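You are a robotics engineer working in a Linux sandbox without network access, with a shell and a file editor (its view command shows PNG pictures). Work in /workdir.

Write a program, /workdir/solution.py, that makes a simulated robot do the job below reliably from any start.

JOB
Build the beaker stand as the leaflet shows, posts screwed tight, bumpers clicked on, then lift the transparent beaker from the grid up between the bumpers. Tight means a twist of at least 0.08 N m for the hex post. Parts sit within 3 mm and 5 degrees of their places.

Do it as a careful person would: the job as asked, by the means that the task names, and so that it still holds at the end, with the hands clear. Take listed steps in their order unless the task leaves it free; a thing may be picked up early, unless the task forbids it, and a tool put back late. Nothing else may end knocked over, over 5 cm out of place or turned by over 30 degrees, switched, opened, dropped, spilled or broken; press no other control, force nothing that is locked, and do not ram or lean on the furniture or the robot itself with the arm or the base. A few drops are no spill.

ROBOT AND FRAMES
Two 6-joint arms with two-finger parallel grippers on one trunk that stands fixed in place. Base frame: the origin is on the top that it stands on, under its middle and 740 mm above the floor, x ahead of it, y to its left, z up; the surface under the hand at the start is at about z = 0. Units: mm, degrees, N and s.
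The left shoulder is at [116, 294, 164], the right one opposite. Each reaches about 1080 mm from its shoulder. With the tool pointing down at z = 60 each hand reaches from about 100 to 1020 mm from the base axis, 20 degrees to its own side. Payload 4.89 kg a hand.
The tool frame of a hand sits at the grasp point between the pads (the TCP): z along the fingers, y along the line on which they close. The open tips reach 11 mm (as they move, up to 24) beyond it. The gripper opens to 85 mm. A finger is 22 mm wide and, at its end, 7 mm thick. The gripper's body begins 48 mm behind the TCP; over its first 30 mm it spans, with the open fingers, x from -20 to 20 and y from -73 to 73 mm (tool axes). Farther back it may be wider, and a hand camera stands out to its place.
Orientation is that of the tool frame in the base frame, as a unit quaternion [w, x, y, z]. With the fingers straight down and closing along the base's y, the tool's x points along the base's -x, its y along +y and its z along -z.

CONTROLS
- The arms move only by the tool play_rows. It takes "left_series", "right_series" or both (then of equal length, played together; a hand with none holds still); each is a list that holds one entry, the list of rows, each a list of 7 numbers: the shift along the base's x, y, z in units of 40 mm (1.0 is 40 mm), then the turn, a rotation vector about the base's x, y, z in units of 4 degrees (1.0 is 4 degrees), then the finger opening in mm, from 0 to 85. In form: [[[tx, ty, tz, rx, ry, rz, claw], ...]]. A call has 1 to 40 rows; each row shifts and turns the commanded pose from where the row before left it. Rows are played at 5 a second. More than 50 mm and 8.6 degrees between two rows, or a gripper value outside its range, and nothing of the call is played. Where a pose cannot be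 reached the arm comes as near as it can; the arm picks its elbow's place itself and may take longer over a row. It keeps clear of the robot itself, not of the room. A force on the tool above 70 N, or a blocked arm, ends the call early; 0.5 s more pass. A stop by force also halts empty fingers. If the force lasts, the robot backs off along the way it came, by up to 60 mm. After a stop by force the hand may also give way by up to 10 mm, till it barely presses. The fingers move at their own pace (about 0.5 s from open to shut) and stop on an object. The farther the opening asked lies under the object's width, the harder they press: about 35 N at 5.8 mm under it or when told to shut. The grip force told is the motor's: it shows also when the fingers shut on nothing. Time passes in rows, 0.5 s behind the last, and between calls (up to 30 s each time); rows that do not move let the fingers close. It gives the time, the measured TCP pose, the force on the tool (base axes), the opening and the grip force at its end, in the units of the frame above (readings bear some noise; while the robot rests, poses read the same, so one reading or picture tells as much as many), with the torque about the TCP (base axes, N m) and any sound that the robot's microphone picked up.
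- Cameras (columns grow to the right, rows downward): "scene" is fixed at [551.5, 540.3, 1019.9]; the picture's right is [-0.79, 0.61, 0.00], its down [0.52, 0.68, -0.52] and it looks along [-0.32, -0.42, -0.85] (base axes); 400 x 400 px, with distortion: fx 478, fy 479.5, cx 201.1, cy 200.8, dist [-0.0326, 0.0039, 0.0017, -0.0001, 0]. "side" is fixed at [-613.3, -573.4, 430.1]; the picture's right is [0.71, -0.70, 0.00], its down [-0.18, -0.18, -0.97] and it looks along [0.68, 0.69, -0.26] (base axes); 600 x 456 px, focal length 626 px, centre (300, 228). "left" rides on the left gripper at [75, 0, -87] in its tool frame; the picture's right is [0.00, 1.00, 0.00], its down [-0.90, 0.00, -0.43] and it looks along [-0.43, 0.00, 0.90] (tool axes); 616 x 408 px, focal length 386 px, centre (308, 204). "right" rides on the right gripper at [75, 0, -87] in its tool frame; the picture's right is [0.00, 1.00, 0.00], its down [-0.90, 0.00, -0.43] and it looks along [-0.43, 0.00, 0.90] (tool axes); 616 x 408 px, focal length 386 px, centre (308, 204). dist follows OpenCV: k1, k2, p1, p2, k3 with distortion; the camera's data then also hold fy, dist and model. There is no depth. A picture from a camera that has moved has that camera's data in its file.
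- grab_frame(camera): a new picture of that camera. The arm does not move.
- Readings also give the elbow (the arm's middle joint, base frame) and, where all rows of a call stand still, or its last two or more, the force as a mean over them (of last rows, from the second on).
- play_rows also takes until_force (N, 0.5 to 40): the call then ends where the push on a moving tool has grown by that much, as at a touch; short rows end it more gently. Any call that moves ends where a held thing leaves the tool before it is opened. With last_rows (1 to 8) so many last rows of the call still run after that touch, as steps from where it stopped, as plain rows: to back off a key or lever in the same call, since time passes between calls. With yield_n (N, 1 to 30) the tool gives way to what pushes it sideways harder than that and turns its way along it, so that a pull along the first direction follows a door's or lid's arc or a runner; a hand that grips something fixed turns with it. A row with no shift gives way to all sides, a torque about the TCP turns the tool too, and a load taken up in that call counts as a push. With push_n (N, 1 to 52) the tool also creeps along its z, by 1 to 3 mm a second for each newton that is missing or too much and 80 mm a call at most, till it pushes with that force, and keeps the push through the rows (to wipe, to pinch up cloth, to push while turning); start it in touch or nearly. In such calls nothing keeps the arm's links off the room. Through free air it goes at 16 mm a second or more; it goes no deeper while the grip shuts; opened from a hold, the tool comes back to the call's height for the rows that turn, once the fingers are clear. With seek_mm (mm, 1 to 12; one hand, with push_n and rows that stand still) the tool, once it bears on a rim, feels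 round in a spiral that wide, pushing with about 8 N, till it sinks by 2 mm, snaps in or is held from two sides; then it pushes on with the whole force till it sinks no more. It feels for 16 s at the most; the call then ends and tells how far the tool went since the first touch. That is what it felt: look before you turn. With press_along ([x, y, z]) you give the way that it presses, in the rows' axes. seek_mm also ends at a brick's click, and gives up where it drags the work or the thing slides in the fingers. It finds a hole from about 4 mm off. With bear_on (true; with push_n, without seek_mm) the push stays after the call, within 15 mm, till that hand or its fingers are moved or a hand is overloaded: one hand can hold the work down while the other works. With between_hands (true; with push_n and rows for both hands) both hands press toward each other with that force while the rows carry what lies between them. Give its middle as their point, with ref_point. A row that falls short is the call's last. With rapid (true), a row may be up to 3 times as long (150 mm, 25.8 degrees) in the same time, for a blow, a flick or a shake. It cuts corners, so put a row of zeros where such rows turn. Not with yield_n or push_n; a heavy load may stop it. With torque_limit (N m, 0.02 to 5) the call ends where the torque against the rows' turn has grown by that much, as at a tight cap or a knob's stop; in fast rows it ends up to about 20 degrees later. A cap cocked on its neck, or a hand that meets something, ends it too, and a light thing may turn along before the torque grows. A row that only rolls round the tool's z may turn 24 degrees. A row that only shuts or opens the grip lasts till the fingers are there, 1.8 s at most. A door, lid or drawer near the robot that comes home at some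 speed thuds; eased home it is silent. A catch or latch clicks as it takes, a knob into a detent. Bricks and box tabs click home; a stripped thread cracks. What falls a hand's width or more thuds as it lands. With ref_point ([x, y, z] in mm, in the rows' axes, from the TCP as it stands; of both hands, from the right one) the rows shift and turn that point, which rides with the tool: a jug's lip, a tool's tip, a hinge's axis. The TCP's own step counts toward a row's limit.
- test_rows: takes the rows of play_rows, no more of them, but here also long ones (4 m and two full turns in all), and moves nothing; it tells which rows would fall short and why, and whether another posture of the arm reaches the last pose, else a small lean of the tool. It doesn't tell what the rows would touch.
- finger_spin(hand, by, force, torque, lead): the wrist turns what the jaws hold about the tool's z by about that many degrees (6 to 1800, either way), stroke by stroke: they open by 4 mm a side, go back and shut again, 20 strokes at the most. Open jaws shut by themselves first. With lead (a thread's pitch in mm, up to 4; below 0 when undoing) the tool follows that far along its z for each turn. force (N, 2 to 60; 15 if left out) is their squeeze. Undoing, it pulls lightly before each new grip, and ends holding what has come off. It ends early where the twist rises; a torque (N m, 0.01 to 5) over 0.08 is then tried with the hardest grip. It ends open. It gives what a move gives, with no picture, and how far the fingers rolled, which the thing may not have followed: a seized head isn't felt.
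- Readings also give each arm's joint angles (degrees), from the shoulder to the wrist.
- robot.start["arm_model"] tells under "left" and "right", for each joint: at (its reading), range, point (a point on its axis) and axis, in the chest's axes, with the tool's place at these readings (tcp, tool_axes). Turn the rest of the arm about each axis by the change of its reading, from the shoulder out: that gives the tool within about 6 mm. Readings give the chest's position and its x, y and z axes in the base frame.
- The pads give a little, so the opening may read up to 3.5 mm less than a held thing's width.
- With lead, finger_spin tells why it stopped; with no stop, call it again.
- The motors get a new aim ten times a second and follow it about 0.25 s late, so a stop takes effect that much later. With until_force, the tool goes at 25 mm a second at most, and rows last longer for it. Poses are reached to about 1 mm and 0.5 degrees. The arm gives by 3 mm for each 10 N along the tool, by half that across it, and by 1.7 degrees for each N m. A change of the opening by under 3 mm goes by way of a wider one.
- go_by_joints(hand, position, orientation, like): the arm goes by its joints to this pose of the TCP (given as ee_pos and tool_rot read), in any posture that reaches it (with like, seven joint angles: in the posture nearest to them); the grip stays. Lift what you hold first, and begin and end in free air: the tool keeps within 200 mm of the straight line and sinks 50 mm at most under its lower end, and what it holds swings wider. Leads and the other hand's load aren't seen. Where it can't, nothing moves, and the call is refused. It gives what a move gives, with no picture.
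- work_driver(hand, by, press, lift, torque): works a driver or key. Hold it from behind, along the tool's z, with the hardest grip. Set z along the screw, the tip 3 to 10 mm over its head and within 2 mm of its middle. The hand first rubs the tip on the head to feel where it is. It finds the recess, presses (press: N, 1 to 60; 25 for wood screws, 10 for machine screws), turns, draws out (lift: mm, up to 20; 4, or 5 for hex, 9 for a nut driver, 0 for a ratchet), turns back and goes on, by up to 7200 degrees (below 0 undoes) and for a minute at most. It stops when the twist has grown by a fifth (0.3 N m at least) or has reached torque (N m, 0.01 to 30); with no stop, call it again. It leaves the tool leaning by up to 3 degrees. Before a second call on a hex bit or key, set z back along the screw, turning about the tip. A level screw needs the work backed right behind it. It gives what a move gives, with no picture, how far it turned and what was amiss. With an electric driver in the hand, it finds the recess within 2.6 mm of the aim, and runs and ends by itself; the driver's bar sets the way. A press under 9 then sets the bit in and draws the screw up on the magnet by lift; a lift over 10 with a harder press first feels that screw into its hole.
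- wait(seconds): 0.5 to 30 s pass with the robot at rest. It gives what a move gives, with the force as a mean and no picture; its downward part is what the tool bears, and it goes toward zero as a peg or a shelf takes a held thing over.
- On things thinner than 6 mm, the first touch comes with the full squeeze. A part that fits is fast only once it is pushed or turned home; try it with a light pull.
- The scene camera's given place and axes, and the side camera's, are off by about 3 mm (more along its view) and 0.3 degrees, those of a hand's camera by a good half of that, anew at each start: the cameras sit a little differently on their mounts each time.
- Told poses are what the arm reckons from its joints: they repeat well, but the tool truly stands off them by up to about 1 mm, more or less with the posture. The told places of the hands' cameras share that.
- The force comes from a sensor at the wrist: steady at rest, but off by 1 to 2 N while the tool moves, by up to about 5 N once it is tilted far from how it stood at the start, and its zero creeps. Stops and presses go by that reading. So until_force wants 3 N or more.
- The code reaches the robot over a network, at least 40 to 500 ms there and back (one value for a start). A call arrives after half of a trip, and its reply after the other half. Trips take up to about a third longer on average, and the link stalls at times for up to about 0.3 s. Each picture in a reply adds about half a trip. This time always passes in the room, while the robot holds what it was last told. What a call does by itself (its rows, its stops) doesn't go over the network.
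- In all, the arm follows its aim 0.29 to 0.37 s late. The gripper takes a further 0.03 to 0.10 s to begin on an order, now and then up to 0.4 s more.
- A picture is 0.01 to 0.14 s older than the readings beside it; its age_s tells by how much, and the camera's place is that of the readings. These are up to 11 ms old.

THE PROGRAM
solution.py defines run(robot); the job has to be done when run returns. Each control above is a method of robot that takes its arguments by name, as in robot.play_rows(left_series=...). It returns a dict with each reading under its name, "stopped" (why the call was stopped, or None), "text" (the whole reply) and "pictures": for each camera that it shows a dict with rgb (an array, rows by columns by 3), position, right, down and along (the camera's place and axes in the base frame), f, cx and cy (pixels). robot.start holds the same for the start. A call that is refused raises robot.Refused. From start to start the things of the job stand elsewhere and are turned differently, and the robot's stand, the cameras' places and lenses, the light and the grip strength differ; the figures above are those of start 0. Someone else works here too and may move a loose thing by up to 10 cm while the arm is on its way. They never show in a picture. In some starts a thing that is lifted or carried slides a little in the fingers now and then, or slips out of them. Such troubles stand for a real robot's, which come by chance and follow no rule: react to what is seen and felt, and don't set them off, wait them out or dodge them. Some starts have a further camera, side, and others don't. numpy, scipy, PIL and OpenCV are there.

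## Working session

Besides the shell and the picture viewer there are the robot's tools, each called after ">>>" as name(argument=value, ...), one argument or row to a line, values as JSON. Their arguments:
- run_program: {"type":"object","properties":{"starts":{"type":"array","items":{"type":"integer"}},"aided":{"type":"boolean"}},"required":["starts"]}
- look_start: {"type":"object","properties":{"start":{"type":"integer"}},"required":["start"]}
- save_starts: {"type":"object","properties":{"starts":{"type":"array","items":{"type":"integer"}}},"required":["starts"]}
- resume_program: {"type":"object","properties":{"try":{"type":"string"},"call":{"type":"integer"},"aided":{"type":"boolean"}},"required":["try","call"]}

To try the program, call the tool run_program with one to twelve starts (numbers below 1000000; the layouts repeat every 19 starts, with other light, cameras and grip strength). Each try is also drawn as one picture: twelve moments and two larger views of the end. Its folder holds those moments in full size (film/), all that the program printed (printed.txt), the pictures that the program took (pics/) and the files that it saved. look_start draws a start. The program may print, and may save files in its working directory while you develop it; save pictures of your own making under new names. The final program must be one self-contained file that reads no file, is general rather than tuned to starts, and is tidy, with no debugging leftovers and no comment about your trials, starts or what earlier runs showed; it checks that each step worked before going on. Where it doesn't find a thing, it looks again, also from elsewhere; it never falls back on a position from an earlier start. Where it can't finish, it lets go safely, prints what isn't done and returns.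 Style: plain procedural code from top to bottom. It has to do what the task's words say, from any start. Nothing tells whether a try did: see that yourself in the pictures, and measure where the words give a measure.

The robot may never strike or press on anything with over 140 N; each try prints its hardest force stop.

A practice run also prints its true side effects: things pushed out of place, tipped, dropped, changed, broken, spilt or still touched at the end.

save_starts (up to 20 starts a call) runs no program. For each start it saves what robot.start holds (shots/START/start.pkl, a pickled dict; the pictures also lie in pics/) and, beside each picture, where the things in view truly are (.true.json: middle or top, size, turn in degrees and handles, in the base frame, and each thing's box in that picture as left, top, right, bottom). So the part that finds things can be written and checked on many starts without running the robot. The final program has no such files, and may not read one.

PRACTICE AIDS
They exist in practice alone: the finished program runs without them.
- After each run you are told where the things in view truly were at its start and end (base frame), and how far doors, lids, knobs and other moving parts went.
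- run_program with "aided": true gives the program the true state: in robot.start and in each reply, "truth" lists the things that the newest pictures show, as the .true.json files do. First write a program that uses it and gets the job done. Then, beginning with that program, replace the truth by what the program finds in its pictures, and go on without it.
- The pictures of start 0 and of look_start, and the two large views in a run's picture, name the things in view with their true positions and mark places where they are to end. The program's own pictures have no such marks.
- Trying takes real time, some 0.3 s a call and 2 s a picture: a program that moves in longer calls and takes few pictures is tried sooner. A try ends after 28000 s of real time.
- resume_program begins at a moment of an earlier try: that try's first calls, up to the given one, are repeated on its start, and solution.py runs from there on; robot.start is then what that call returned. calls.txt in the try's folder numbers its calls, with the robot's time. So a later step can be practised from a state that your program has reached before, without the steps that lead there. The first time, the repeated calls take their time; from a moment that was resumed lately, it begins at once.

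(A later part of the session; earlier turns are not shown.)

View /workdir/tmp/scenes0.png

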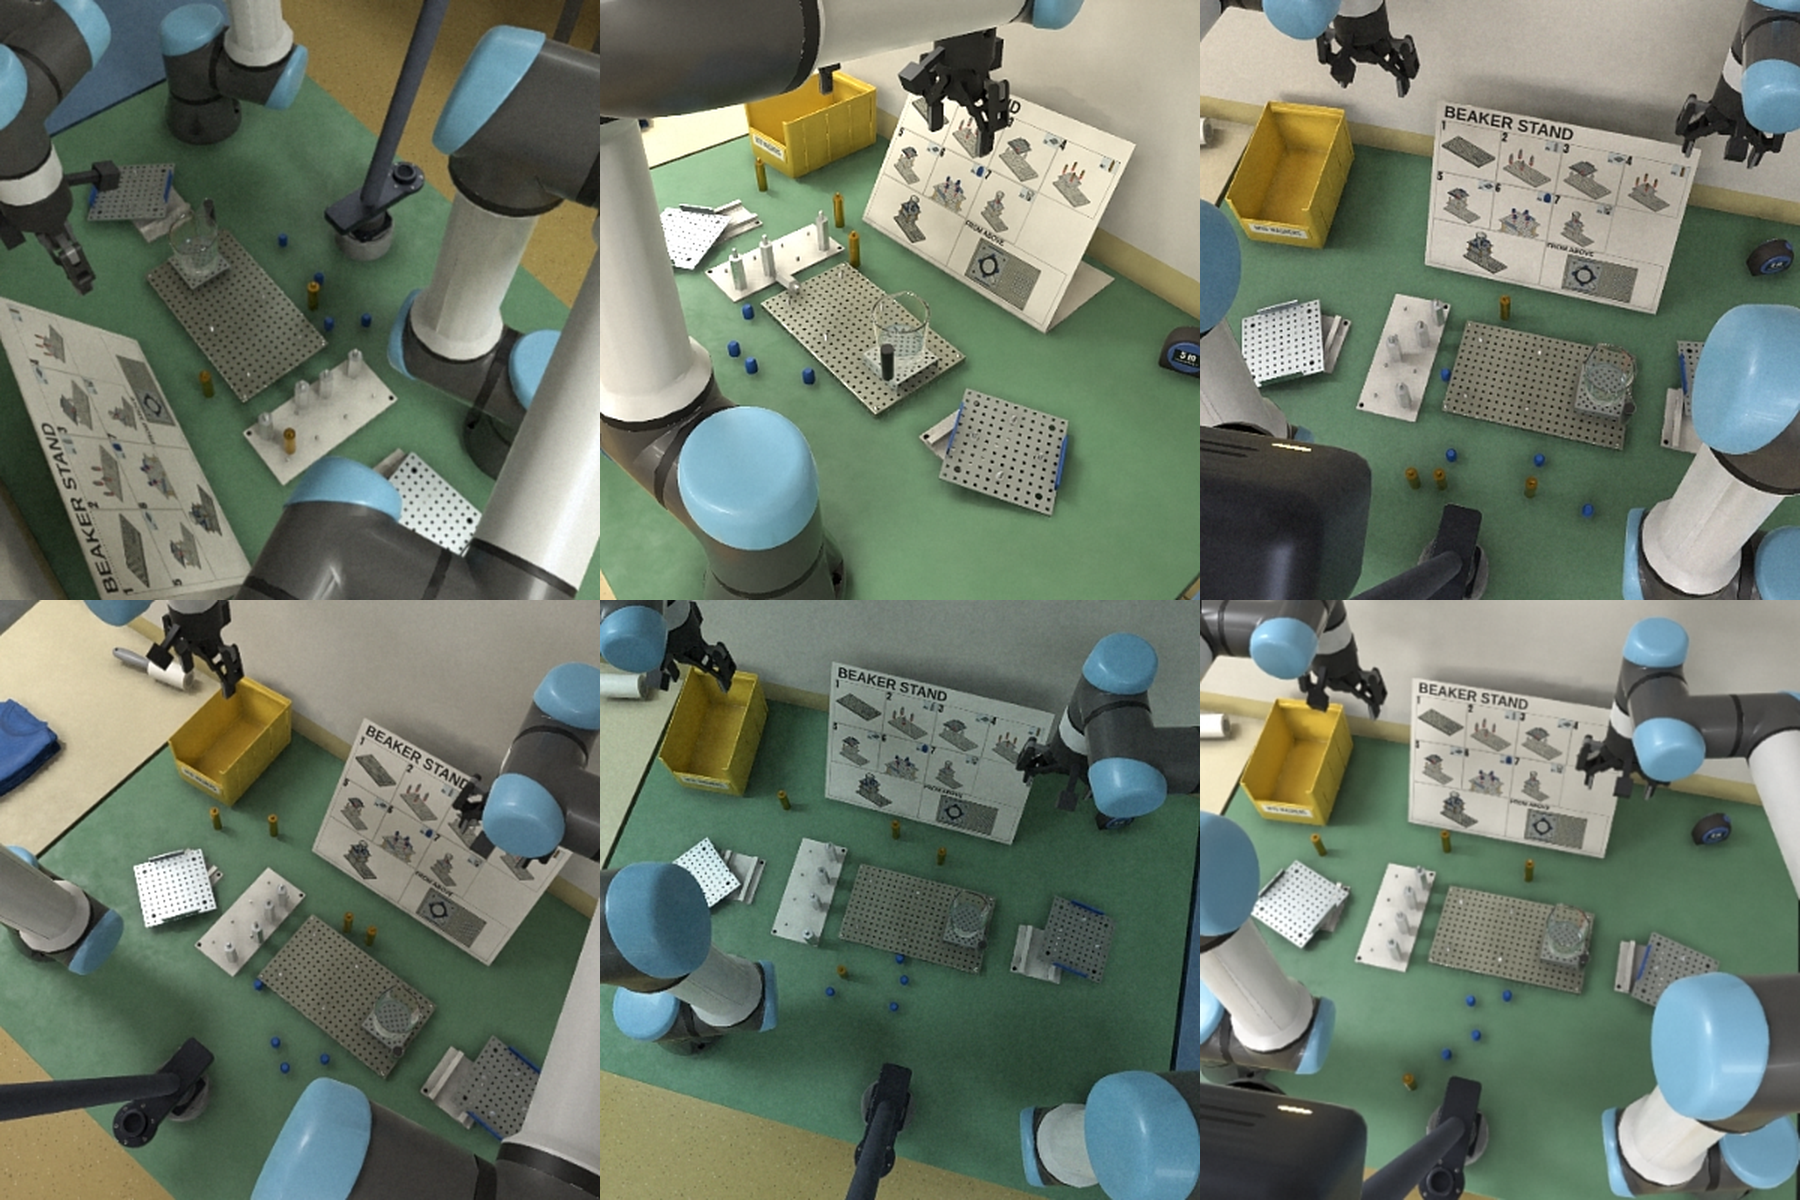

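View /workdir/tmp/scenes1.png

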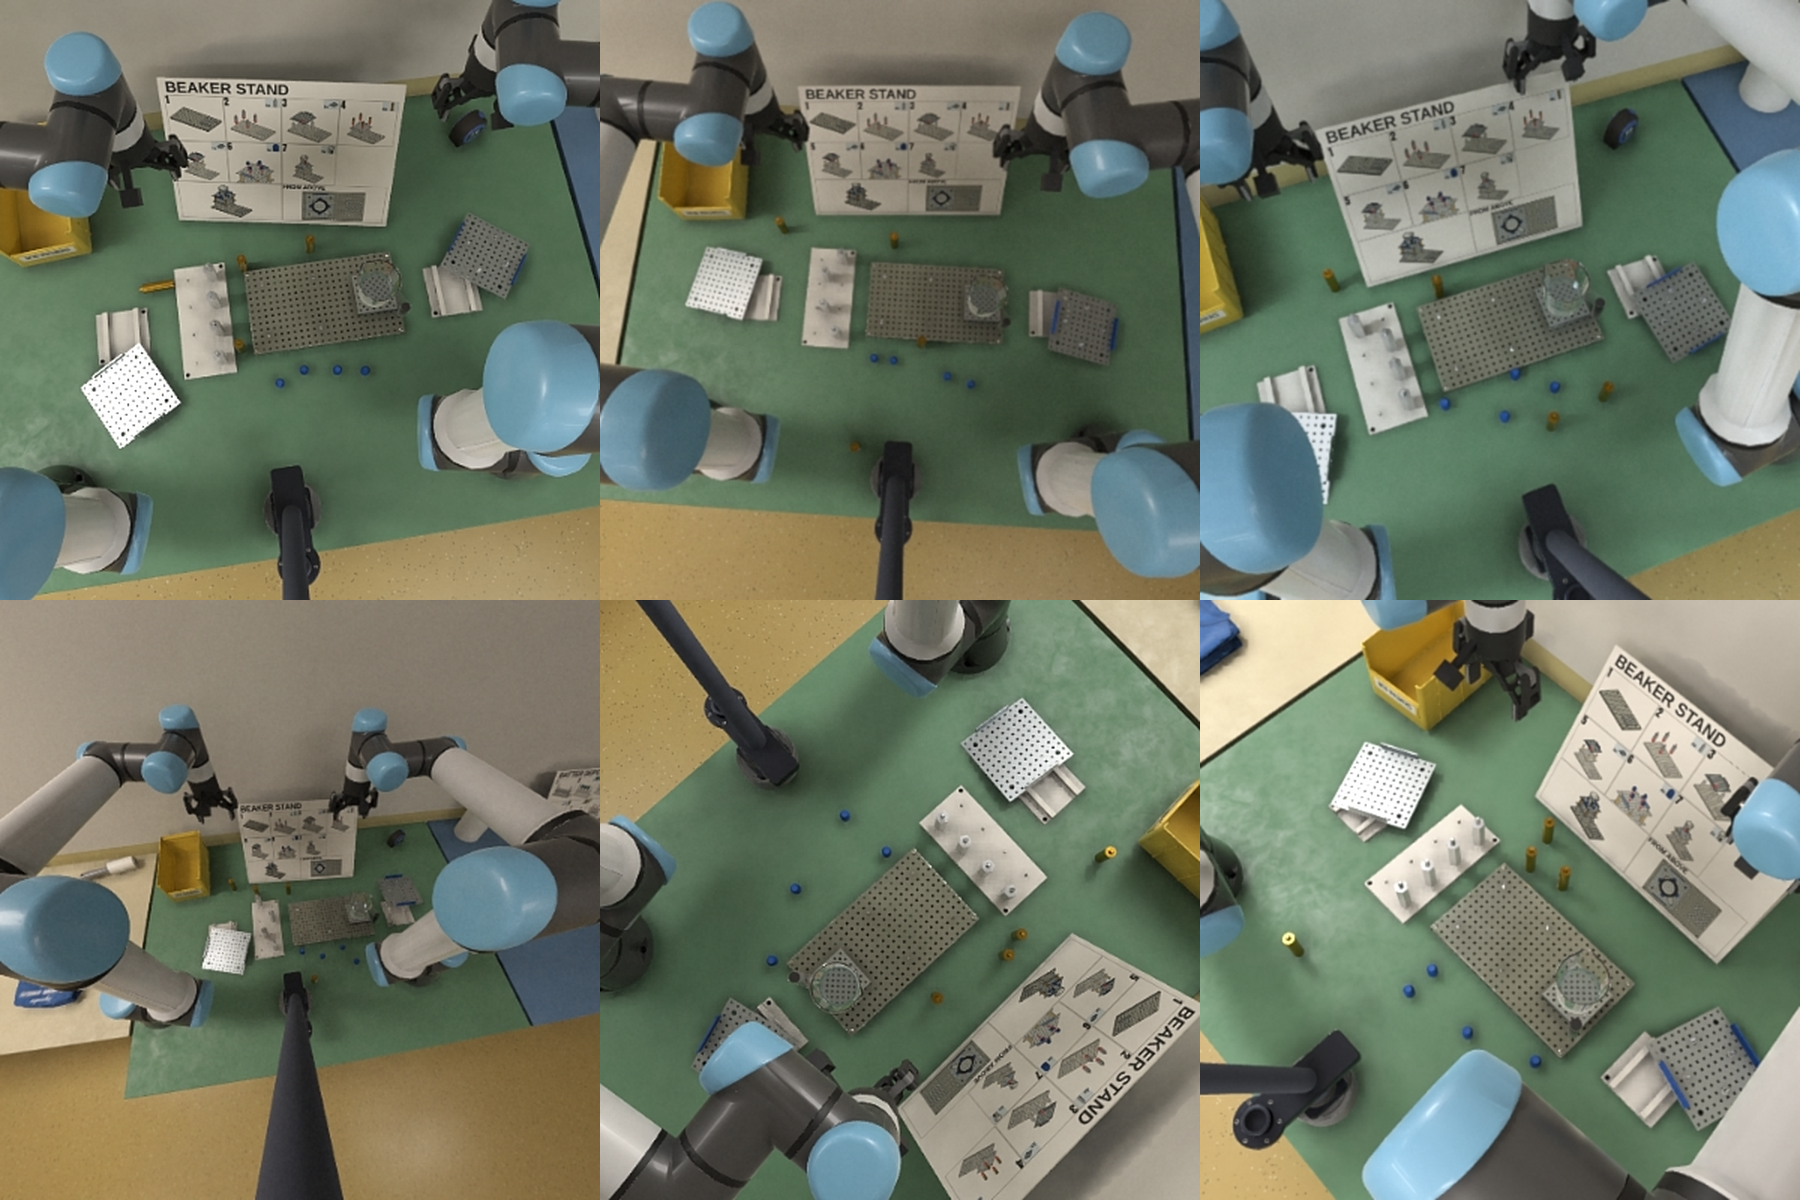

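View /workdir/tmp/scenes2.png

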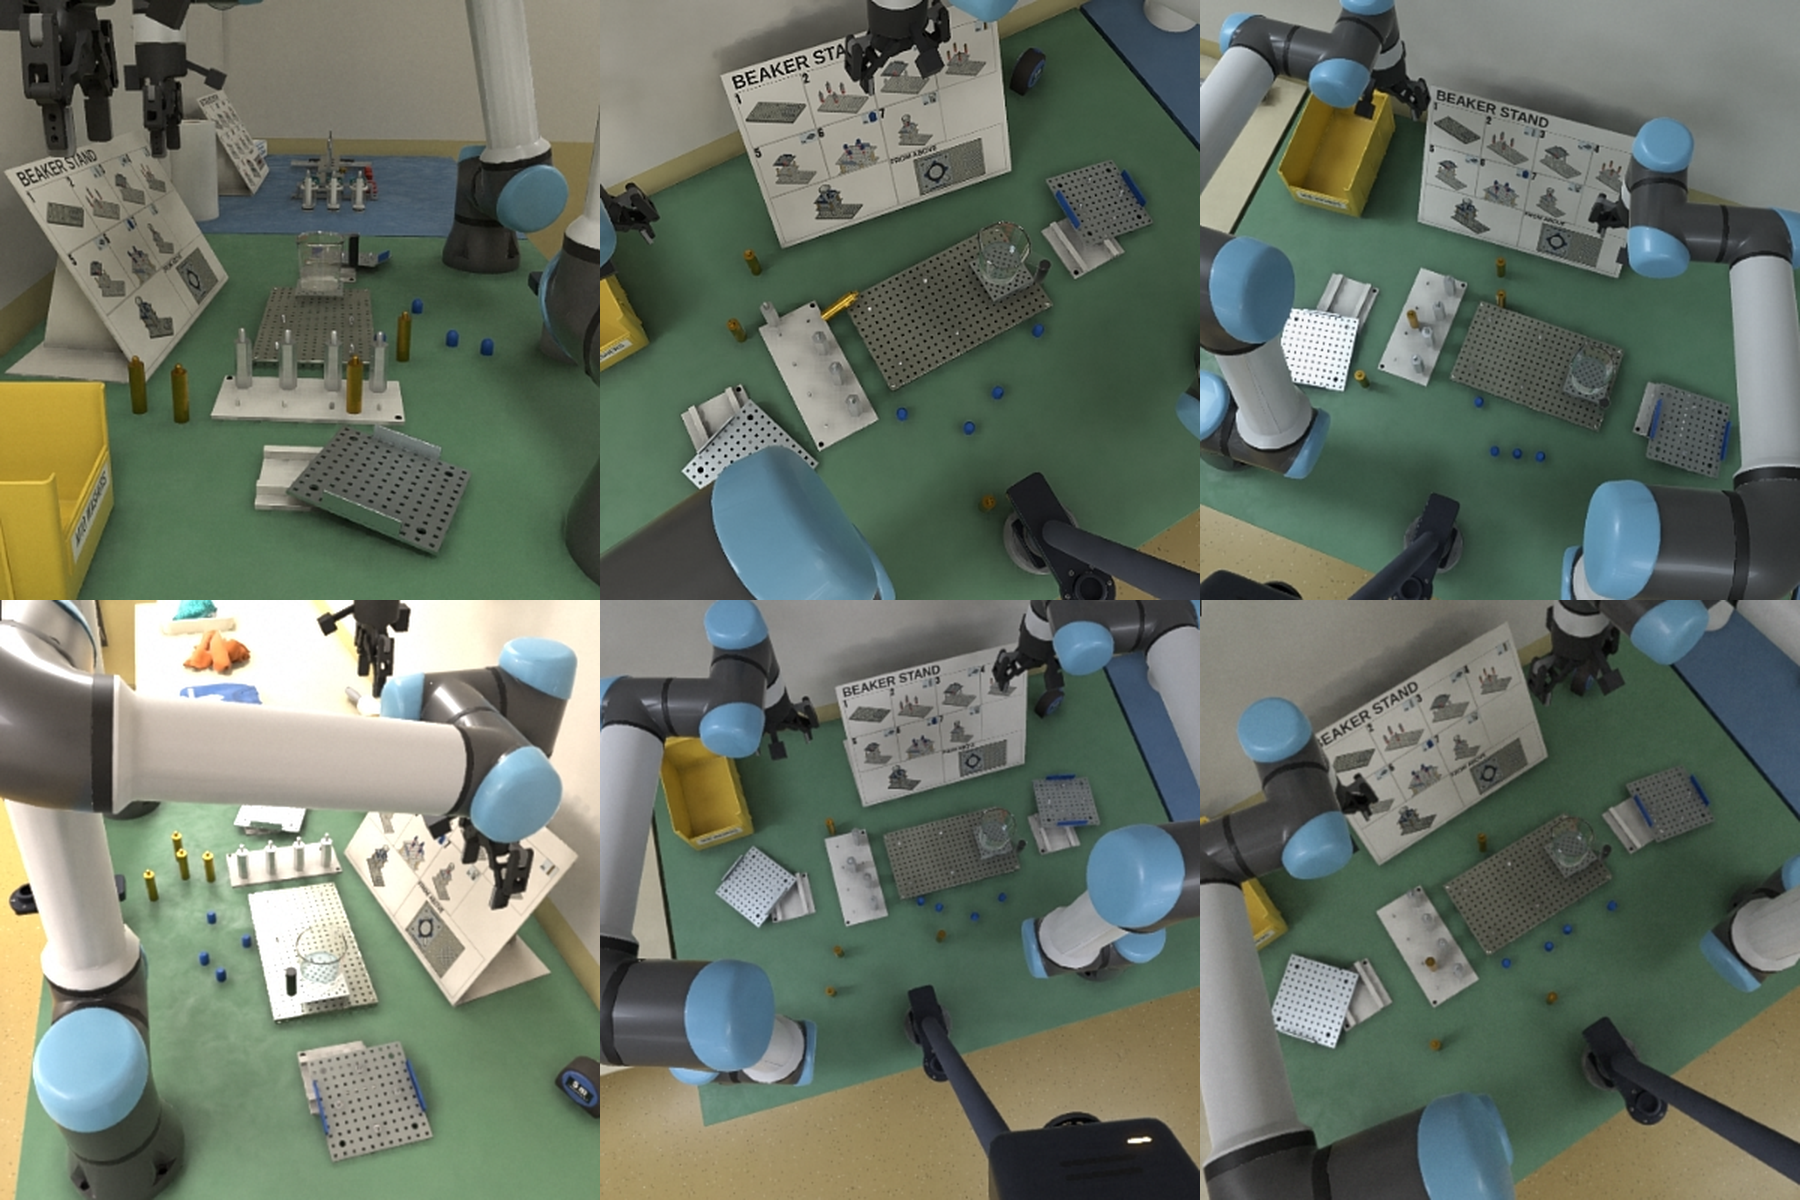

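```bash
cd /workdir; cat > tmp/tab.py <<'E'
import json,glob,pickle,sys
for i in map(int,sys.argv[1:]):
    T={}
    for f in glob.glob(f'shots/{i}/pics/*.true.json'):
        for t in json.load(open(f))['things']:
            T[(t['name'],tuple(t['centre']))]=t
    d=pickle.load(open(f'shots/{i}/start.pkl','rb'))
    print('==',i,'L',d['left_ee_pos'],'R',d['right_ee_pos'],'chest',d['chest position'],d['chest axes'][0], list(d['pictures']))
    by={}
    for k in sorted(T):
        t=T[k]
        s='(%d,%d,%d'%tuple(t['centre'])
        if t['name'] in('plain deck','pinned deck','small transparent beaker','hex post') or t['tilt']: s+=' y%d'%t['yaw']
        if t['tilt']: s+=' t%d z%s'%(t['tilt'],t['foot_top_z'])
        by.setdefault(t['name'],[]).append(s+')')
    for n in by: print('  ',n,' '.join(by[n]))
E
python3 tmp/tab.py $(seq 0 18)
```

```text
== 0 L [554.6, 493.0, 253.0] R [473.2, -36.4, 298.6] chest [-0.0, -0.0, 164.0] [1.0, -0.0002, 0.0] ['scene', 'right', 'left', 'side']
   brass spacer (62,190,35) (157,58,35) (337,233,41) (381,83,35)
   guide bumper (108,135,11) (119,-77,11) (119,25,11) (161,104,11)
   hex post (186,195,44 y-90) (241,195,44 y-90) (279,187,44 y70) (351,195,44 y-90)
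   parts bin (548,510,63)
   pinned deck (274,-330,22 y-129 t8 z[0.0, 44.0])
   plain deck (261,432,22 y-170 t10 z[0.0, 45.0])
   small transparent beaker (253,-123,72 y35)
== 1 L [533.7, 173.5, 248.4] R [526.6, -193.1, 291.5] chest [0.2, -0.1, 164.0] [1.0, 0.0, 0.0] ['scene', 'right', 'left', 'side']
   brass spacer (148,-14,35) (468,-22,35) (475,290,35) (517,90,35)
   guide bumper (203,-77,11) (206,-123,11) (257,-193,11) (261,-19,11)
   hex post (285,45,44 y-90) (340,45,44 y-90) (342,-16,22 y3 t70 z[-4.0, 49.0]) (450,45,44 y-90)
   leaflet (665,-129,133)
   pinned deck (374,-462,24 y-148 t9 z[0.0, 48.0])
   plain deck (266,229,20 y121 t7 z[0.0, 40.0])
   small transparent beaker (353,-273,72 y35)
== 2 L [605.4, 269.9, 320.5] R [607.9, -257.6, 297.7] chest [-0.1, 0.1, 163.9] [1.0, -0.0002, 0.0] ['scene', 'right', 'left', 'side']
   brass spacer (113,93,35) (121,52,35) (140,-83,35) (430,23,35)
   guide bumper (131,-173,11) (167,49,11) (190,-87,11) (296,93,11)
   hex post (236,145,44 y-90) (310,182,44 y-88) (346,145,44 y-90) (391,131,44 y-77)
   pinned deck (392,-356,20 y-170 t8 z[0.0, 41.0])
   plain deck (285,377,23 y114 t9 z[0.0, 46.0])
   small transparent beaker (306,-175,72 y34)
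   tape measure (638,-420,33 y-65 t1 z[0.0, 67.0])
== 3 L [500.2, 338.5, 354.8] R [528.0, -188.4, 347.7] chest [-0.0, -0.4, 164.1] [1.0, 0.0, 0.0] ['scene', 'right', 'left', 'side']
   brass spacer (423,-37,35) (428,-87,35) (437,319,35) (499,215,35)
   guide bumper (141,-113,11) (164,-72,11) (197,-158,11) (226,21,11)
   hex post (235,95,44 y-90) (296,82,44 y-103) (345,95,44 y-90) (385,96,44 y-82)
   leaflet (618,-81,133)
   pinned deck (345,-436,20 y-90 t9 z[0.0, 40.0])
   plain deck (271,282,25 y146)
   small transparent beaker (303,-223,72 y35)
== 4 L [586.6, 480.3, 341.8] R [543.5, -138.7, 338.3] chest [-0.1, -0.0, 163.9] [1.0, 0.0, 0.0] ['scene', 'right', 'left', 'side']
   brass spacer (217,151,35) (501,21,35) (535,128,35) (541,378,35)
   guide bumper (176,167,11) (180,37,11) (236,31,11) (275,50,11)
   hex post (267,233,44 y-5) (340,245,44 y-90) (395,245,44 y-90) (450,245,44 y-90)
   parts bin (648,560,63)
   pinned deck (405,-289,20 y-96 t8 z[0.0, 40.0])
   plain deck (326,507,20 y-128 t7 z[0.0, 40.0])
   small transparent beaker (360,-69,72 y34)
== 5 L [605.7, 332.8, 300.3] R [540.8, -149.2, 297.6] chest [0.1, -0.1, 163.9] [1.0, -0.0002, 0.0] ['scene', 'right', 'left', 'side']
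   brass spacer (61,99,35) (475,415,35) (507,-17,35) (538,162,35)
   guide bumper (124,53,11) (169,10,11) (228,35,11) (252,-28,11)
   hex post (286,195,44 y-90) (341,195,44 y-90) (396,195,44 y-90) (441,186,44 y-73)
   parts bin (648,510,63)
   pinned deck (351,-330,21 y-10 t9 z[0.0, 43.0])
   plain deck (347,414,25 y159)
   small transparent beaker (353,-123,72 y35)
== 6 L [540.4, 151.1, 283.7] R [589.4, -385.4, 271.4] chest [0.0, -0.1, 164.1] [1.0, -0.0002, 0.0] ['scene', 'right', 'left', 'side']
   brass spacer (301,56,35) (447,207,9 y2 t90 z[-4.0, 22.0]) (461,32,35) (481,-104,35)
   guide bumper (224,-171,11) (224,-8,11) (233,-119,11) (242,-57,11)
   hex post (286,95,44 y-90) (341,95,44 y-90) (396,95,44 y-90) (451,95,44 y-90)
   pinned deck (417,-450,20 y-38 t9 z[0.0, 39.0])
   plain deck (242,275,18 y118 t7 z[0.0, 36.0])
   small transparent beaker (353,-223,72 y35)
   tape measure (688,-470,33 y-65 t1 z[0.0, 67.0])
== 7 L [573.6, 256.0, 287.0] R [526.5, -193.9, 352.4] chest [-0.2, 0.1, 164.0] [1.0, -0.0002, 0.0] ['scene', 'right', 'left', 'side']
   brass spacer (57,85,35) (275,-36,35) (497,35,35) (517,286,35)
   guide bumper (196,-145,11) (210,-95,11) (236,21,11) (239,62,11)
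   hex post (286,145,44 y-90) (339,173,44 y-38) (409,176,44 y-119) (451,145,44 y-90)
   leaflet (667,15,133)
   pinned deck (334,-385,21 y169 t8 z[0.0, 41.0])
   plain deck (385,405,20 y78 t9 z[0.0, 39.0])
   small transparent beaker (353,-173,72 y35)
== 8 L [571.4, 219.6, 294.1] R [643.3, -223.9, 273.1] chest [-0.0, -0.0, 163.8] [1.0, -0.0002, 0.0] ['scene', 'right', 'left', 'side']
   brass spacer (173,-68,35) (191,-169,35) (467,36,35) (542,212,35)
   guide bumper (213,0,11) (232,-97,11) (266,87,11) (276,-41,11)
   hex post (286,145,44 y-90) (341,145,44 y-90) (396,145,44 y-90) (439,191,44 y-161)
   leaflet (614,-56,133)
   pinned deck (284,-364,21 y100 t10 z[0.0, 42.0])
   plain deck (264,352,20 y158 t9 z[0.0, 39.0])
   small transparent beaker (353,-173,72 y35)
== 9 L [535.3, 168.5, 293.1] R [500.0, -253.7, 269.6] chest [-0.0, 0.0, 164.0] [1.0, -0.0002, 0.0] ['scene', 'right', 'left', 'side']
   brass spacer (58,-67,35) (404,-26,35) (411,96,35) (454,185,35)
   guide bumper (99,-220,11) (135,-110,11) (154,-185,11) (160,-43,11)
   hex post (186,45,44 y-90) (235,75,44 y107) (296,45,44 y-90) (366,89,44 y48)
   leaflet (550,-91,133)
   pinned deck (343,-453,20 y89 t9 z[0.0, 39.0])
   plain deck (199,212,24 y-17 t10 z[0.0, 47.0])
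   small transparent beaker (253,-273,72 y35)
== 10 L [579.7, 352.7, 322.9] R [519.5, -212.5, 269.6] chest [0.0, 0.0, 163.8] [1.0, -0.0002, 0.0] ['scene', 'right', 'left', 'side']
   brass spacer (498,-61,35) (514,111,35) (515,313,35) (524,72,35)
   guide bumper (163,33,11) (201,-115,11) (259,43,11) (266,-225,11)
   hex post (286,145,44 y-90) (341,145,44 y-90) (396,145,44 y-90) (451,145,44 y-90)
   leaflet (679,-22,133)
   pinned deck (353,-362,24 y-73 t10 z[0.0, 48.0])
   plain deck (276,334,20 y85 t9 z[0.0, 40.0])
   small transparent beaker (361,-176,72 y34)
== 11 L [530.6, 183.8, 283.1] R [572.6, -241.4, 313.9] chest [0.2, -0.0, 164.0] [1.0, -0.0002, 0.0] ['scene', 'right', 'left', 'side']
   brass spacer (106,201,35) (479,50,35) (494,-13,35) (539,68,35)
   guide bumper (190,26,11) (211,-84,11) (238,26,11) (254,-187,11)
   hex post (286,145,44 y-90) (341,145,44 y-90) (396,145,44 y-90) (451,145,44 y-90)
   leaflet (674,-71,133)
   pinned deck (435,-371,20 y-107 t9 z[0.0, 40.0])
   plain deck (404,338,25 y-64)
   small transparent beaker (353,-173,72 y35)
== 12 L [555.1, 325.3, 329.2] R [607.0, -160.9, 254.7] chest [-0.1, -0.1, 164.0] [1.0, -0.0002, 0.0] ['scene', 'right', 'left', 'side']
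   brass spacer (248,43,35) (315,200,41) (511,222,35) (564,205,35)
   guide bumper (129,15,11) (173,-12,11) (211,-138,11) (276,2,11)
   hex post (286,145,44 y-90) (341,145,44 y-90) (396,145,44 y-90) (451,145,44 y-90)
   leaflet (652,-77,133)
   pinned deck (318,-404,19 y72 t8 z[0.0, 38.0])
   plain deck (287,350,22 y-22 t8 z[0.0, 44.0])
   small transparent beaker (353,-173,72 y35)
== 13 L [562.2, 335.7, 247.3] R [610.5, -108.6, 276.6] chest [-0.0, -0.1, 164.1] [1.0, -0.0002, 0.0] ['scene', 'right', 'left', 'side']
   brass spacer (73,46,35) (445,88,20 y31 t70 z[-3.0, 44.0]) (479,250,35) (574,181,35)
   guide bumper (180,9,11) (205,-57,11) (247,86,11) (260,-166,11)
   hex post (286,145,44 y-90) (341,145,44 y-90) (396,145,44 y-90) (476,193,44 y-88)
   leaflet (656,-94,133)
   pinned deck (405,-385,21 y-5 t9 z[0.0, 41.0])
   plain deck (282,318,21 y-70 t8 z[0.0, 43.0])
   small transparent beaker (360,-170,72 y33)
== 14 L [660.4, 322.1, 257.0] R [539.5, -153.2, 285.8] chest [0.0, -0.0, 164.0] [1.0, 0.0, 0.0] ['scene', 'right', 'left', 'side']
   brass spacer (224,231,35) (363,186,41) (460,43,35) (522,67,35)
   guide bumper (187,-43,11) (197,-83,11) (206,-125,11) (262,16,11)
   hex post (285,145,44 y-90) (340,145,44 y-90) (395,145,44 y-90) (450,145,44 y-90)
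   parts bin (648,460,63)
   pinned deck (342,-367,23 y5 t11 z[0.0, 46.0])
   plain deck (251,344,18 y-80 t7 z[0.0, 37.0])
   small transparent beaker (353,-173,72 y35)
== 15 L [537.6, 160.8, 351.9] R [567.6, -279.7, 265.5] chest [-0.0, 0.1, 164.2] [1.0, -0.0002, 0.0] ['scene', 'right', 'left', 'side']
   brass spacer (108,72,35) (165,180,35) (172,122,35) (220,104,35)
   guide bumper (189,-109,11) (211,-12,11) (213,-151,11) (266,-83,11)
   hex post (286,95,44 y-90) (341,95,44 y-90) (396,95,44 y-90) (451,95,44 y-90)
   leaflet (627,-63,133)
   pinned deck (388,-420,22 y92 t11 z[0.0, 45.0])
   plain deck (377,292,25 y158)
   small transparent beaker (353,-223,72 y35)
== 16 L [543.7, 139.0, 334.0] R [574.6, -348.3, 303.5] chest [0.1, 0.0, 164.1] [1.0, -0.0002, 0.0] ['scene', 'right', 'left', 'side']
   brass spacer (119,183,35) (175,-80,35) (200,147,35) (495,98,35)
   guide bumper (203,-172,11) (230,-246,11) (245,-98,11) (269,-61,11)
   hex post (286,45,44 y-90) (341,45,44 y-90) (387,71,44 y-64) (451,45,44 y-90)
   leaflet (638,-197,133)
   pinned deck (420,-469,22 y79 t11 z[0.0, 45.0])
   plain deck (403,301,21 y-52 t7 z[0.0, 41.0])
   small transparent beaker (353,-273,72 y35)
== 17 L [526.1, 194.5, 292.7] R [515.3, -221.2, 352.9] chest [-0.1, 0.1, 164.0] [1.0, -0.0002, 0.0] ['scene', 'right', 'left', 'side']
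   brass spacer (152,28,35) (193,249,35) (323,181,41) (478,-27,35)
   guide bumper (238,-26,11) (239,-175,11) (246,-74,11) (255,60,11)
   hex post (286,145,44 y-90) (341,145,44 y-90) (396,145,44 y-90) (451,145,44 y-90)
   leaflet (664,-37,133)
   pinned deck (353,-403,19 y-9 t7 z[0.0, 38.0])
   plain deck (390,405,20 y-139 t7 z[0.0, 41.0])
   small transparent beaker (356,-171,72 y37)
== 18 L [590.6, 166.6, 338.4] R [496.1, -261.5, 328.9] chest [0.1, -0.1, 163.9] [1.0, -0.0002, 0.0] ['scene', 'right', 'left', 'side']
   brass spacer (82,-88,35) (154,104,35) (160,-33,35) (190,107,35)
   guide bumper (186,-143,11) (217,-207,11) (257,-122,11) (273,2,11)
   hex post (286,95,44 y-90) (341,95,44 y-90) (396,95,44 y-90) (529,29,10 y79 t90 z[0.0, 19.0])
   leaflet (641,72,133)
   pinned deck (399,-404,25 y-70)
   plain deck (410,284,25 y-104 t11 z[0.0, 50.0])
   small transparent beaker (359,-226,72 y37)
```

>>> look_start(
  start=1,
)

```text
clock: 0.0
left_ee_pos: [533.7, 173.5, 248.4]
left_tool_rot: [0.0, 0.0, 1.0, 0.0]
left_force: [0.0, 0.0, 0.0]
left_ft_torque: [0.0, 0.0, 0.0]
left_opening: 85.1
left_grip_force: 0.0
left_joint angles: [13.0, 5.0, 0.0, 99.3, 104.3, 90.0, 13.0]
left_elbow: [95.1, 405.0, 587.1]
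right_ee_pos: [526.6, -193.1, 291.5]
right_tool_rot: [0.001, -0.001, 1.0, 0.001]
right_force: [0.0, 0.0, 0.0]
right_ft_torque: [0.0, 0.0, 0.0]
right_opening: 85.1
right_grip_force: 0.0
right_joint angles: [10.9, 1.7, 0.0, 96.4, 98.2, 89.9, 10.8]
right_elbow: [71.1, -411.1, 589.0]
chest position: [0.2, -0.1, 164.0]
chest axes: [[1.0, 0.0, 0.0], [0.0, 1.0, 0.0], [0.0, 0.0, 1.0]]
pictures: runs/002_start1/pics/000_scene.png, runs/002_start1/pics/000_right.png, runs/002_start1/pics/000_left.png, runs/002_start1/pics/000_side.png
```

```bash
cd /workdir; python3 -c "
from PIL import Image
W=Image.new('RGB',(1800,1200))
W.paste(Image.open('runs/002_start1/pics/000_scene.png').resize((800,800),Image.LANCZOS),(0,0))
W.paste(Image.open('runs/002_start1/pics/000_side.png').resize((1000,760),Image.LANCZOS),(800,0))
W.paste(Image.open('runs/002_start1/pics/000_left.png'),(0,800))
W.paste(Image.open('runs/002_start1/pics/000_right.png'),(800,800))
W.save('tmp/a.png')
"
```

```text
(no output)
```

View /workdir/tmp/a.png

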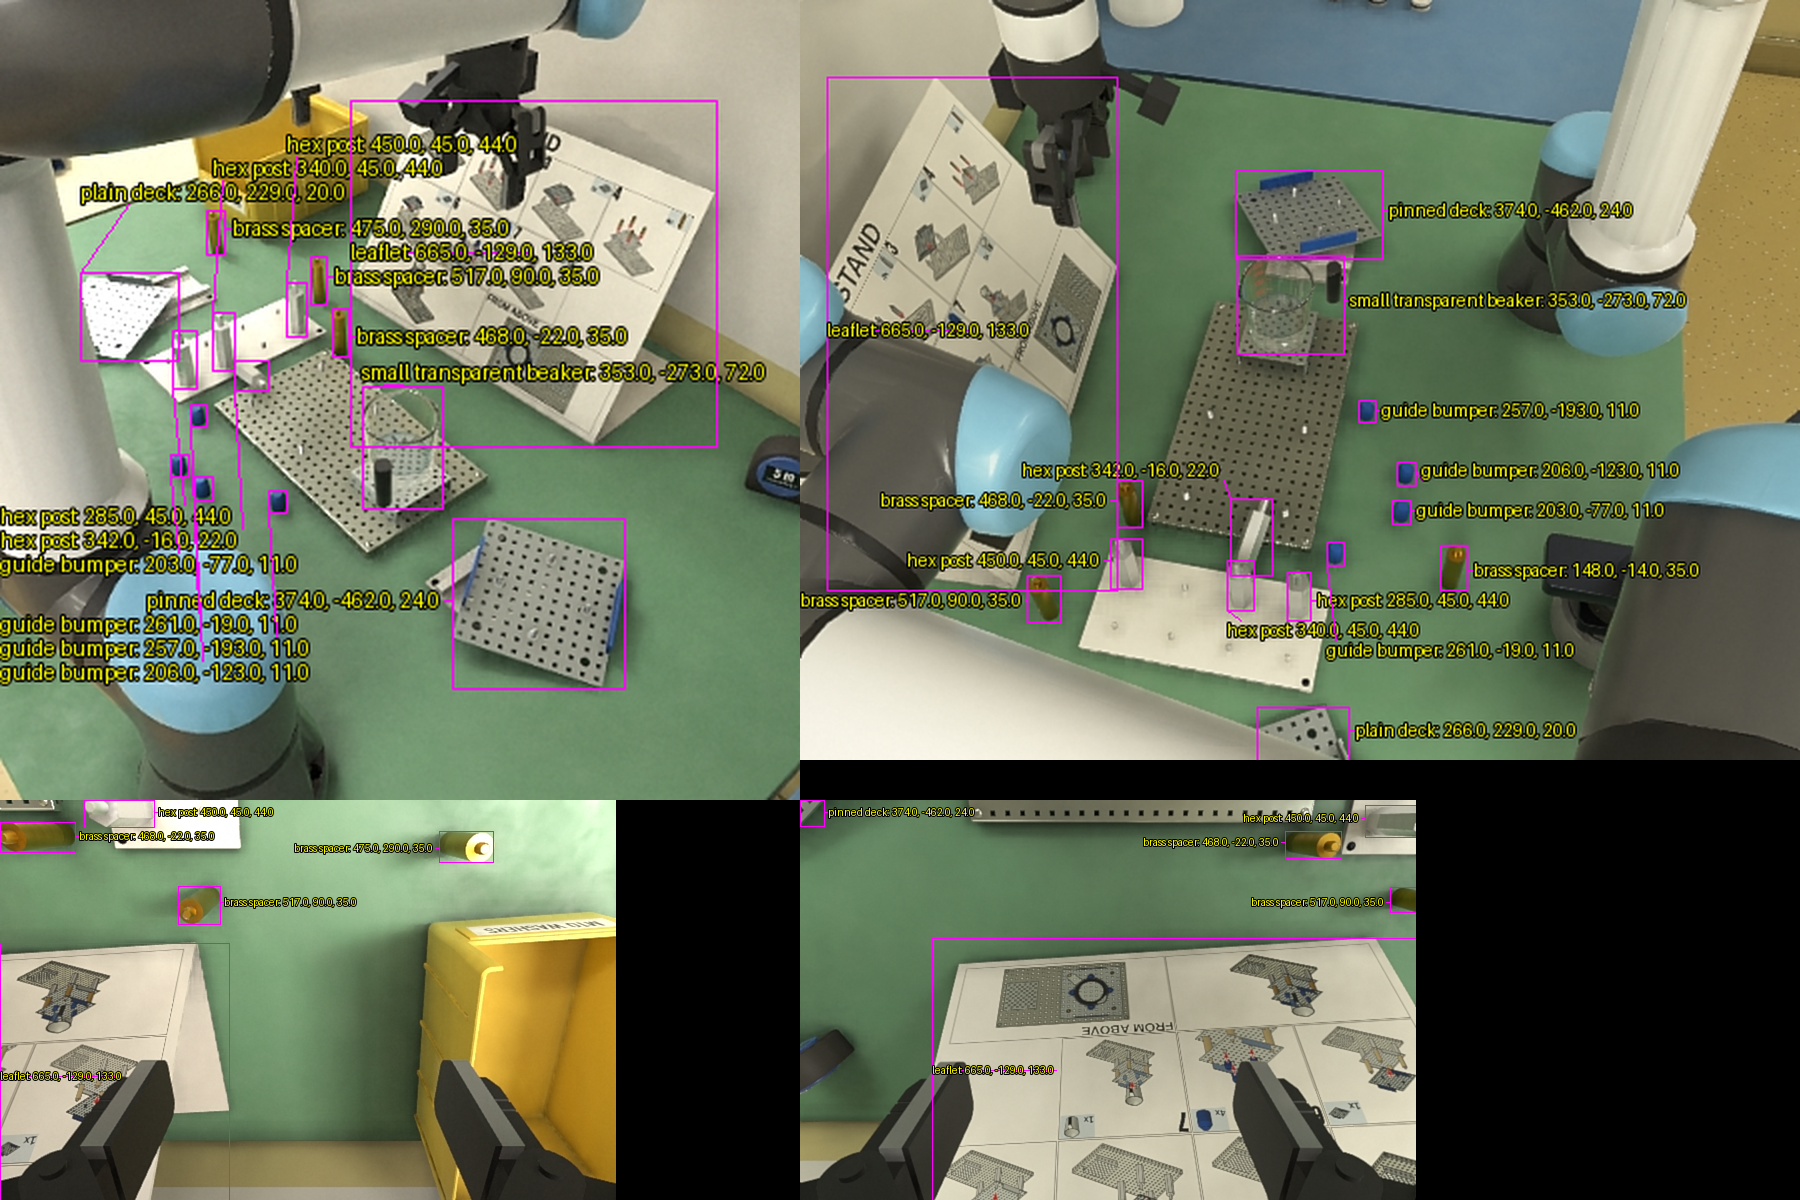

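```bash
cd /workdir; python3 - <<'E'
import json,glob
seen=set()
for i in range(19):
  for f in glob.glob(f'shots/{i}/pics/*.true.json'):
    for t in json.load(open(f))['things']:
        if t['name'] in('leaflet',) and (i,t['name']) not in seen: seen.add((i,t['name'])); print(i,t)
        elif t['name'] not in seen: seen.add(t['name']); print(i,t)
E
mkdir -p dev; cat > dev/lib0.py <<'E'
import numpy as np, json, pickle, time
from scipy.spatial.transform import Rotation as Rot
DOWN=np.array([[-1.,0,0],[0,1,0],[0,0,-1]])
S={}
def Rq(q): return Rot.from_quat([q[1],q[2],q[3],q[0]]).as_matrix()
def Rz(a): return Rot.from_euler('z',a,degrees=True).as_matrix()
def Ry(a): return Rot.from_euler('y',a,degrees=True).as_matrix()
def Rx(a): return Rot.from_euler('x',a,degrees=True).as_matrix()
def note(r):
    for k,v in r.items():
        if k not in('pictures',): S[k]=v
    return r
def pose(h): return np.array(S[h+'_ee_pos'],float),Rq(S[h+'_tool_rot'])
def rows_to(p0,R0,p1,R1,g,step=40,turn=8):
    d=np.array(p1,float)-p0; w=Rot.from_matrix(R1@R0.T).as_rotvec(degrees=True)
    n=max(1,int(np.ceil(max(np.linalg.norm(d)/step,np.linalg.norm(w)/turn))))
    return [list(d/n/40)+list(w/n/4)+[g]]*n
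def move(robot,h,p,R,g=85,step=40,turn=8,**kw):
    p0,R0=pose(h)
    rows=rows_to(p0,R0,p,R,g,step,turn)
    for i in range(0,len(rows),40):
        r=note(robot.play_rows(**{h+'_series':[[list(map(float,x)) for x in rows[i:i+40]]]},**kw))
        if r['stopped']: print('stopped',r['stopped']); break
    return r
def snap(robot,h,name):
    r=note(robot.grab_frame(camera=h))
    pic=r['pictures'][h]
    pickle.dump({'pic':pic,'S':dict(S)},open(name+'.pkl','wb'))
    return pic
CAM=np.array([75.,0,-87]); ALONG=np.array([-0.431,0,0.9024])
def look_pose(target,dist,R):
    return np.array(target,float)-R@ALONG*dist-R@CAM
E
cat > dev/e1.py <<'E'
def run(robot):
    note(robot.start)
    print(robot.start.get('truth'))
    print([a for a in dir(robot) if not a.startswith('_')])
    r=move(robot,'left',[400,350,300],DOWN)
    print(r['text']); print(r.keys(), list(r['pictures']))
    # leaflet
    R=Ry(-30)@DOWN
    for i,(t,d) in enumerate([((640,-129,133),420),((680,-10,190),230),((680,-130,190),230),((680,-250,190),230),((630,-10,120),230),((630,-130,120),230),((630,-250,120),230),((590,-30,50),230),((590,-220,50),230)]):
        p=look_pose(t,d,R)
        r=move(robot,'right',p,R)
        print(p,r['right_ee_pos'],r['clock'],r['stopped'])
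        snap(robot,'right','leaf%d'%i)
    r=move(robot,'right',[350,-200,300],DOWN)
    print(robot.test_rows(right_series=[[[0,0,0,0,0,40,85]]])['text'])
E
cat dev/lib0.py dev/e1.py > solution.py
```

```text
0 {'name': 'brass spacer', 'centre': [337.0, 233.0, 41.0], 'size': [18.0, 18.0, 69.0], 'yaw': -5.0, 'tilt': 0, 'foot_top_z': [6.0, 75.0], 'box': [348, 240, 357, 260]}
0 {'name': 'plain deck', 'centre': [261.0, 432.0, 22.0], 'size': [140.0, 140.0, 18.0], 'yaw': -170.0, 'tilt': 10, 'foot_top_z': [0.0, 45.0], 'box': [223, 245, 302, 264]}
0 {'name': 'pinned deck', 'centre': [274.0, -330.0, 22.0], 'size': [140.0, 140.0, 18.0], 'yaw': -129.0, 'tilt': 8, 'foot_top_z': [0.0, 44.0]}
0 {'name': 'small transparent beaker', 'centre': [253.0, -123.0, 72.0], 'size': [115.0, 76.0, 82.0], 'yaw': 35.0, 'tilt': 0, 'foot_top_z': [31.0, 113.0], 'handles': [[214.0, -150.0, 87.0]]}
0 {'name': 'hex post', 'centre': [186.0, 195.0, 44.0], 'size': [19.0, 22.0, 76.0], 'yaw': -90.0, 'tilt': 0, 'foot_top_z': [6.0, 82.0]}
0 {'name': 'guide bumper', 'centre': [108.0, 135.0, 11.0], 'size': [17.0, 17.0, 21.0], 'yaw': -40.0, 'tilt': 0, 'foot_top_z': [0.0, 21.0]}
0 {'name': 'parts bin', 'centre': [548.0, 510.0, 63.0], 'size': [150.0, 235.0, 125.0], 'yaw': -86.0, 'tilt': 0, 'foot_top_z': [0.0, 125.0], 'handles': [[434.0, 502.0, 65.0]], 'box': [282, 175, 374, 243]}
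1 {'name': 'leaflet', 'centre': [665.0, -129.0, 133.0], 'size': [420.0, 193.0, 265.0], 'yaw': -86.0, 'tilt': 0, 'foot_top_z': [0.0, 265.0], 'box': [16, 46, 190, 354]}
1 {'name': 'leaflet', 'centre': [665.0, -129.0, 133.0], 'size': [420.0, 193.0, 265.0], 'yaw': -86.0, 'tilt': 0, 'foot_top_z': [0.0, 265.0], 'box': [175, 50, 358, 223]}
2 {'name': 'tape measure', 'centre': [638.0, -420.0, 33.0], 'size': [72.0, 32.0, 67.0], 'yaw': -65.0, 'tilt': 1, 'foot_top_z': [0.0, 67.0], 'box': [513, 327, 569, 382]}
3 {'name': 'leaflet', 'centre': [618.0, -81.0, 133.0], 'size': [420.0, 193.0, 265.0], 'yaw': -88.0, 'tilt': 0, 'foot_top_z': [0.0, 265.0], 'box': [323, 0, 570, 276]}
7 {'name': 'leaflet', 'centre': [667.0, 15.0, 133.0], 'size': [420.0, 193.0, 265.0], 'yaw': -87.0, 'tilt': 0, 'foot_top_z': [0.0, 265.0], 'box': [362, 0, 600, 232]}
8 {'name': 'leaflet', 'centre': [614.0, -56.0, 133.0], 'size': [420.0, 193.0, 265.0], 'yaw': -91.0, 'tilt': 0, 'foot_top_z': [0.0, 265.0], 'box': [19, 73, 187, 276]}
9 {'name': 'leaflet', 'centre': [550.0, -91.0, 133.0], 'size': [420.0, 193.0, 265.0], 'yaw': -94.0, 'tilt': 0, 'foot_top_z': [0.0, 265.0], 'box': [65, 40, 296, 334]}
10 {'name': 'leaflet', 'centre': [679.0, -22.0, 133.0], 'size': [420.0, 193.0, 265.0], 'yaw': -88.0, 'tilt': 0, 'foot_top_z': [0.0, 265.0], 'box': [309, 80, 546, 302]}
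11 {'name': 'leaflet', 'centre': [674.0, -71.0, 133.0], 'size': [420.0, 193.0, 265.0], 'yaw': -92.0, 'tilt': 0, 'foot_top_z': [0.0, 265.0], 'box': [184, 30, 376, 187]}
12 {'name': 'leaflet', 'centre': [652.0, -77.0, 133.0], 'size': [420.0, 193.0, 265.0], 'yaw': -95.0, 'tilt': 0, 'foot_top_z': [0.0, 265.0], 'box': [140, 13, 311, 212]}
13 {'name': 'leaflet', 'centre': [656.0, -94.0, 133.0], 'size': [420.0, 193.0, 265.0], 'yaw': -98.0, 'tilt': 0, 'foot_top_z': [0.0, 265.0], 'box': [409, 29, 593, 314]}
15 {'name': 'leaflet', 'centre': [627.0, -63.0, 133.0], 'size': [420.0, 193.0, 265.0], 'yaw': -80.0, 'tilt': 0, 'foot_top_z': [0.0, 265.0], 'box': [48, 99, 220, 367]}
16 {'name': 'leaflet', 'centre': [638.0, -197.0, 133.0], 'size': [420.0, 193.0, 265.0], 'yaw': -88.0, 'tilt': 0, 'foot_top_z': [0.0, 265.0], 'box': [395, 145, 494, 319]}
17 {'name': 'leaflet', 'centre': [664.0, -37.0, 133.0], 'size': [420.0, 193.0, 265.0], 'yaw': -87.0, 'tilt': 0, 'foot_top_z': [0.0, 265.0], 'box': [394, 7, 600, 258]}
18 {'name': 'leaflet', 'centre': [641.0, 72.0, 133.0], 'size': [420.0, 193.0, 265.0], 'yaw': -92.0, 'tilt': 0, 'foot_top_z': [0.0, 265.0], 'box': [150, 20, 334, 164]}
```

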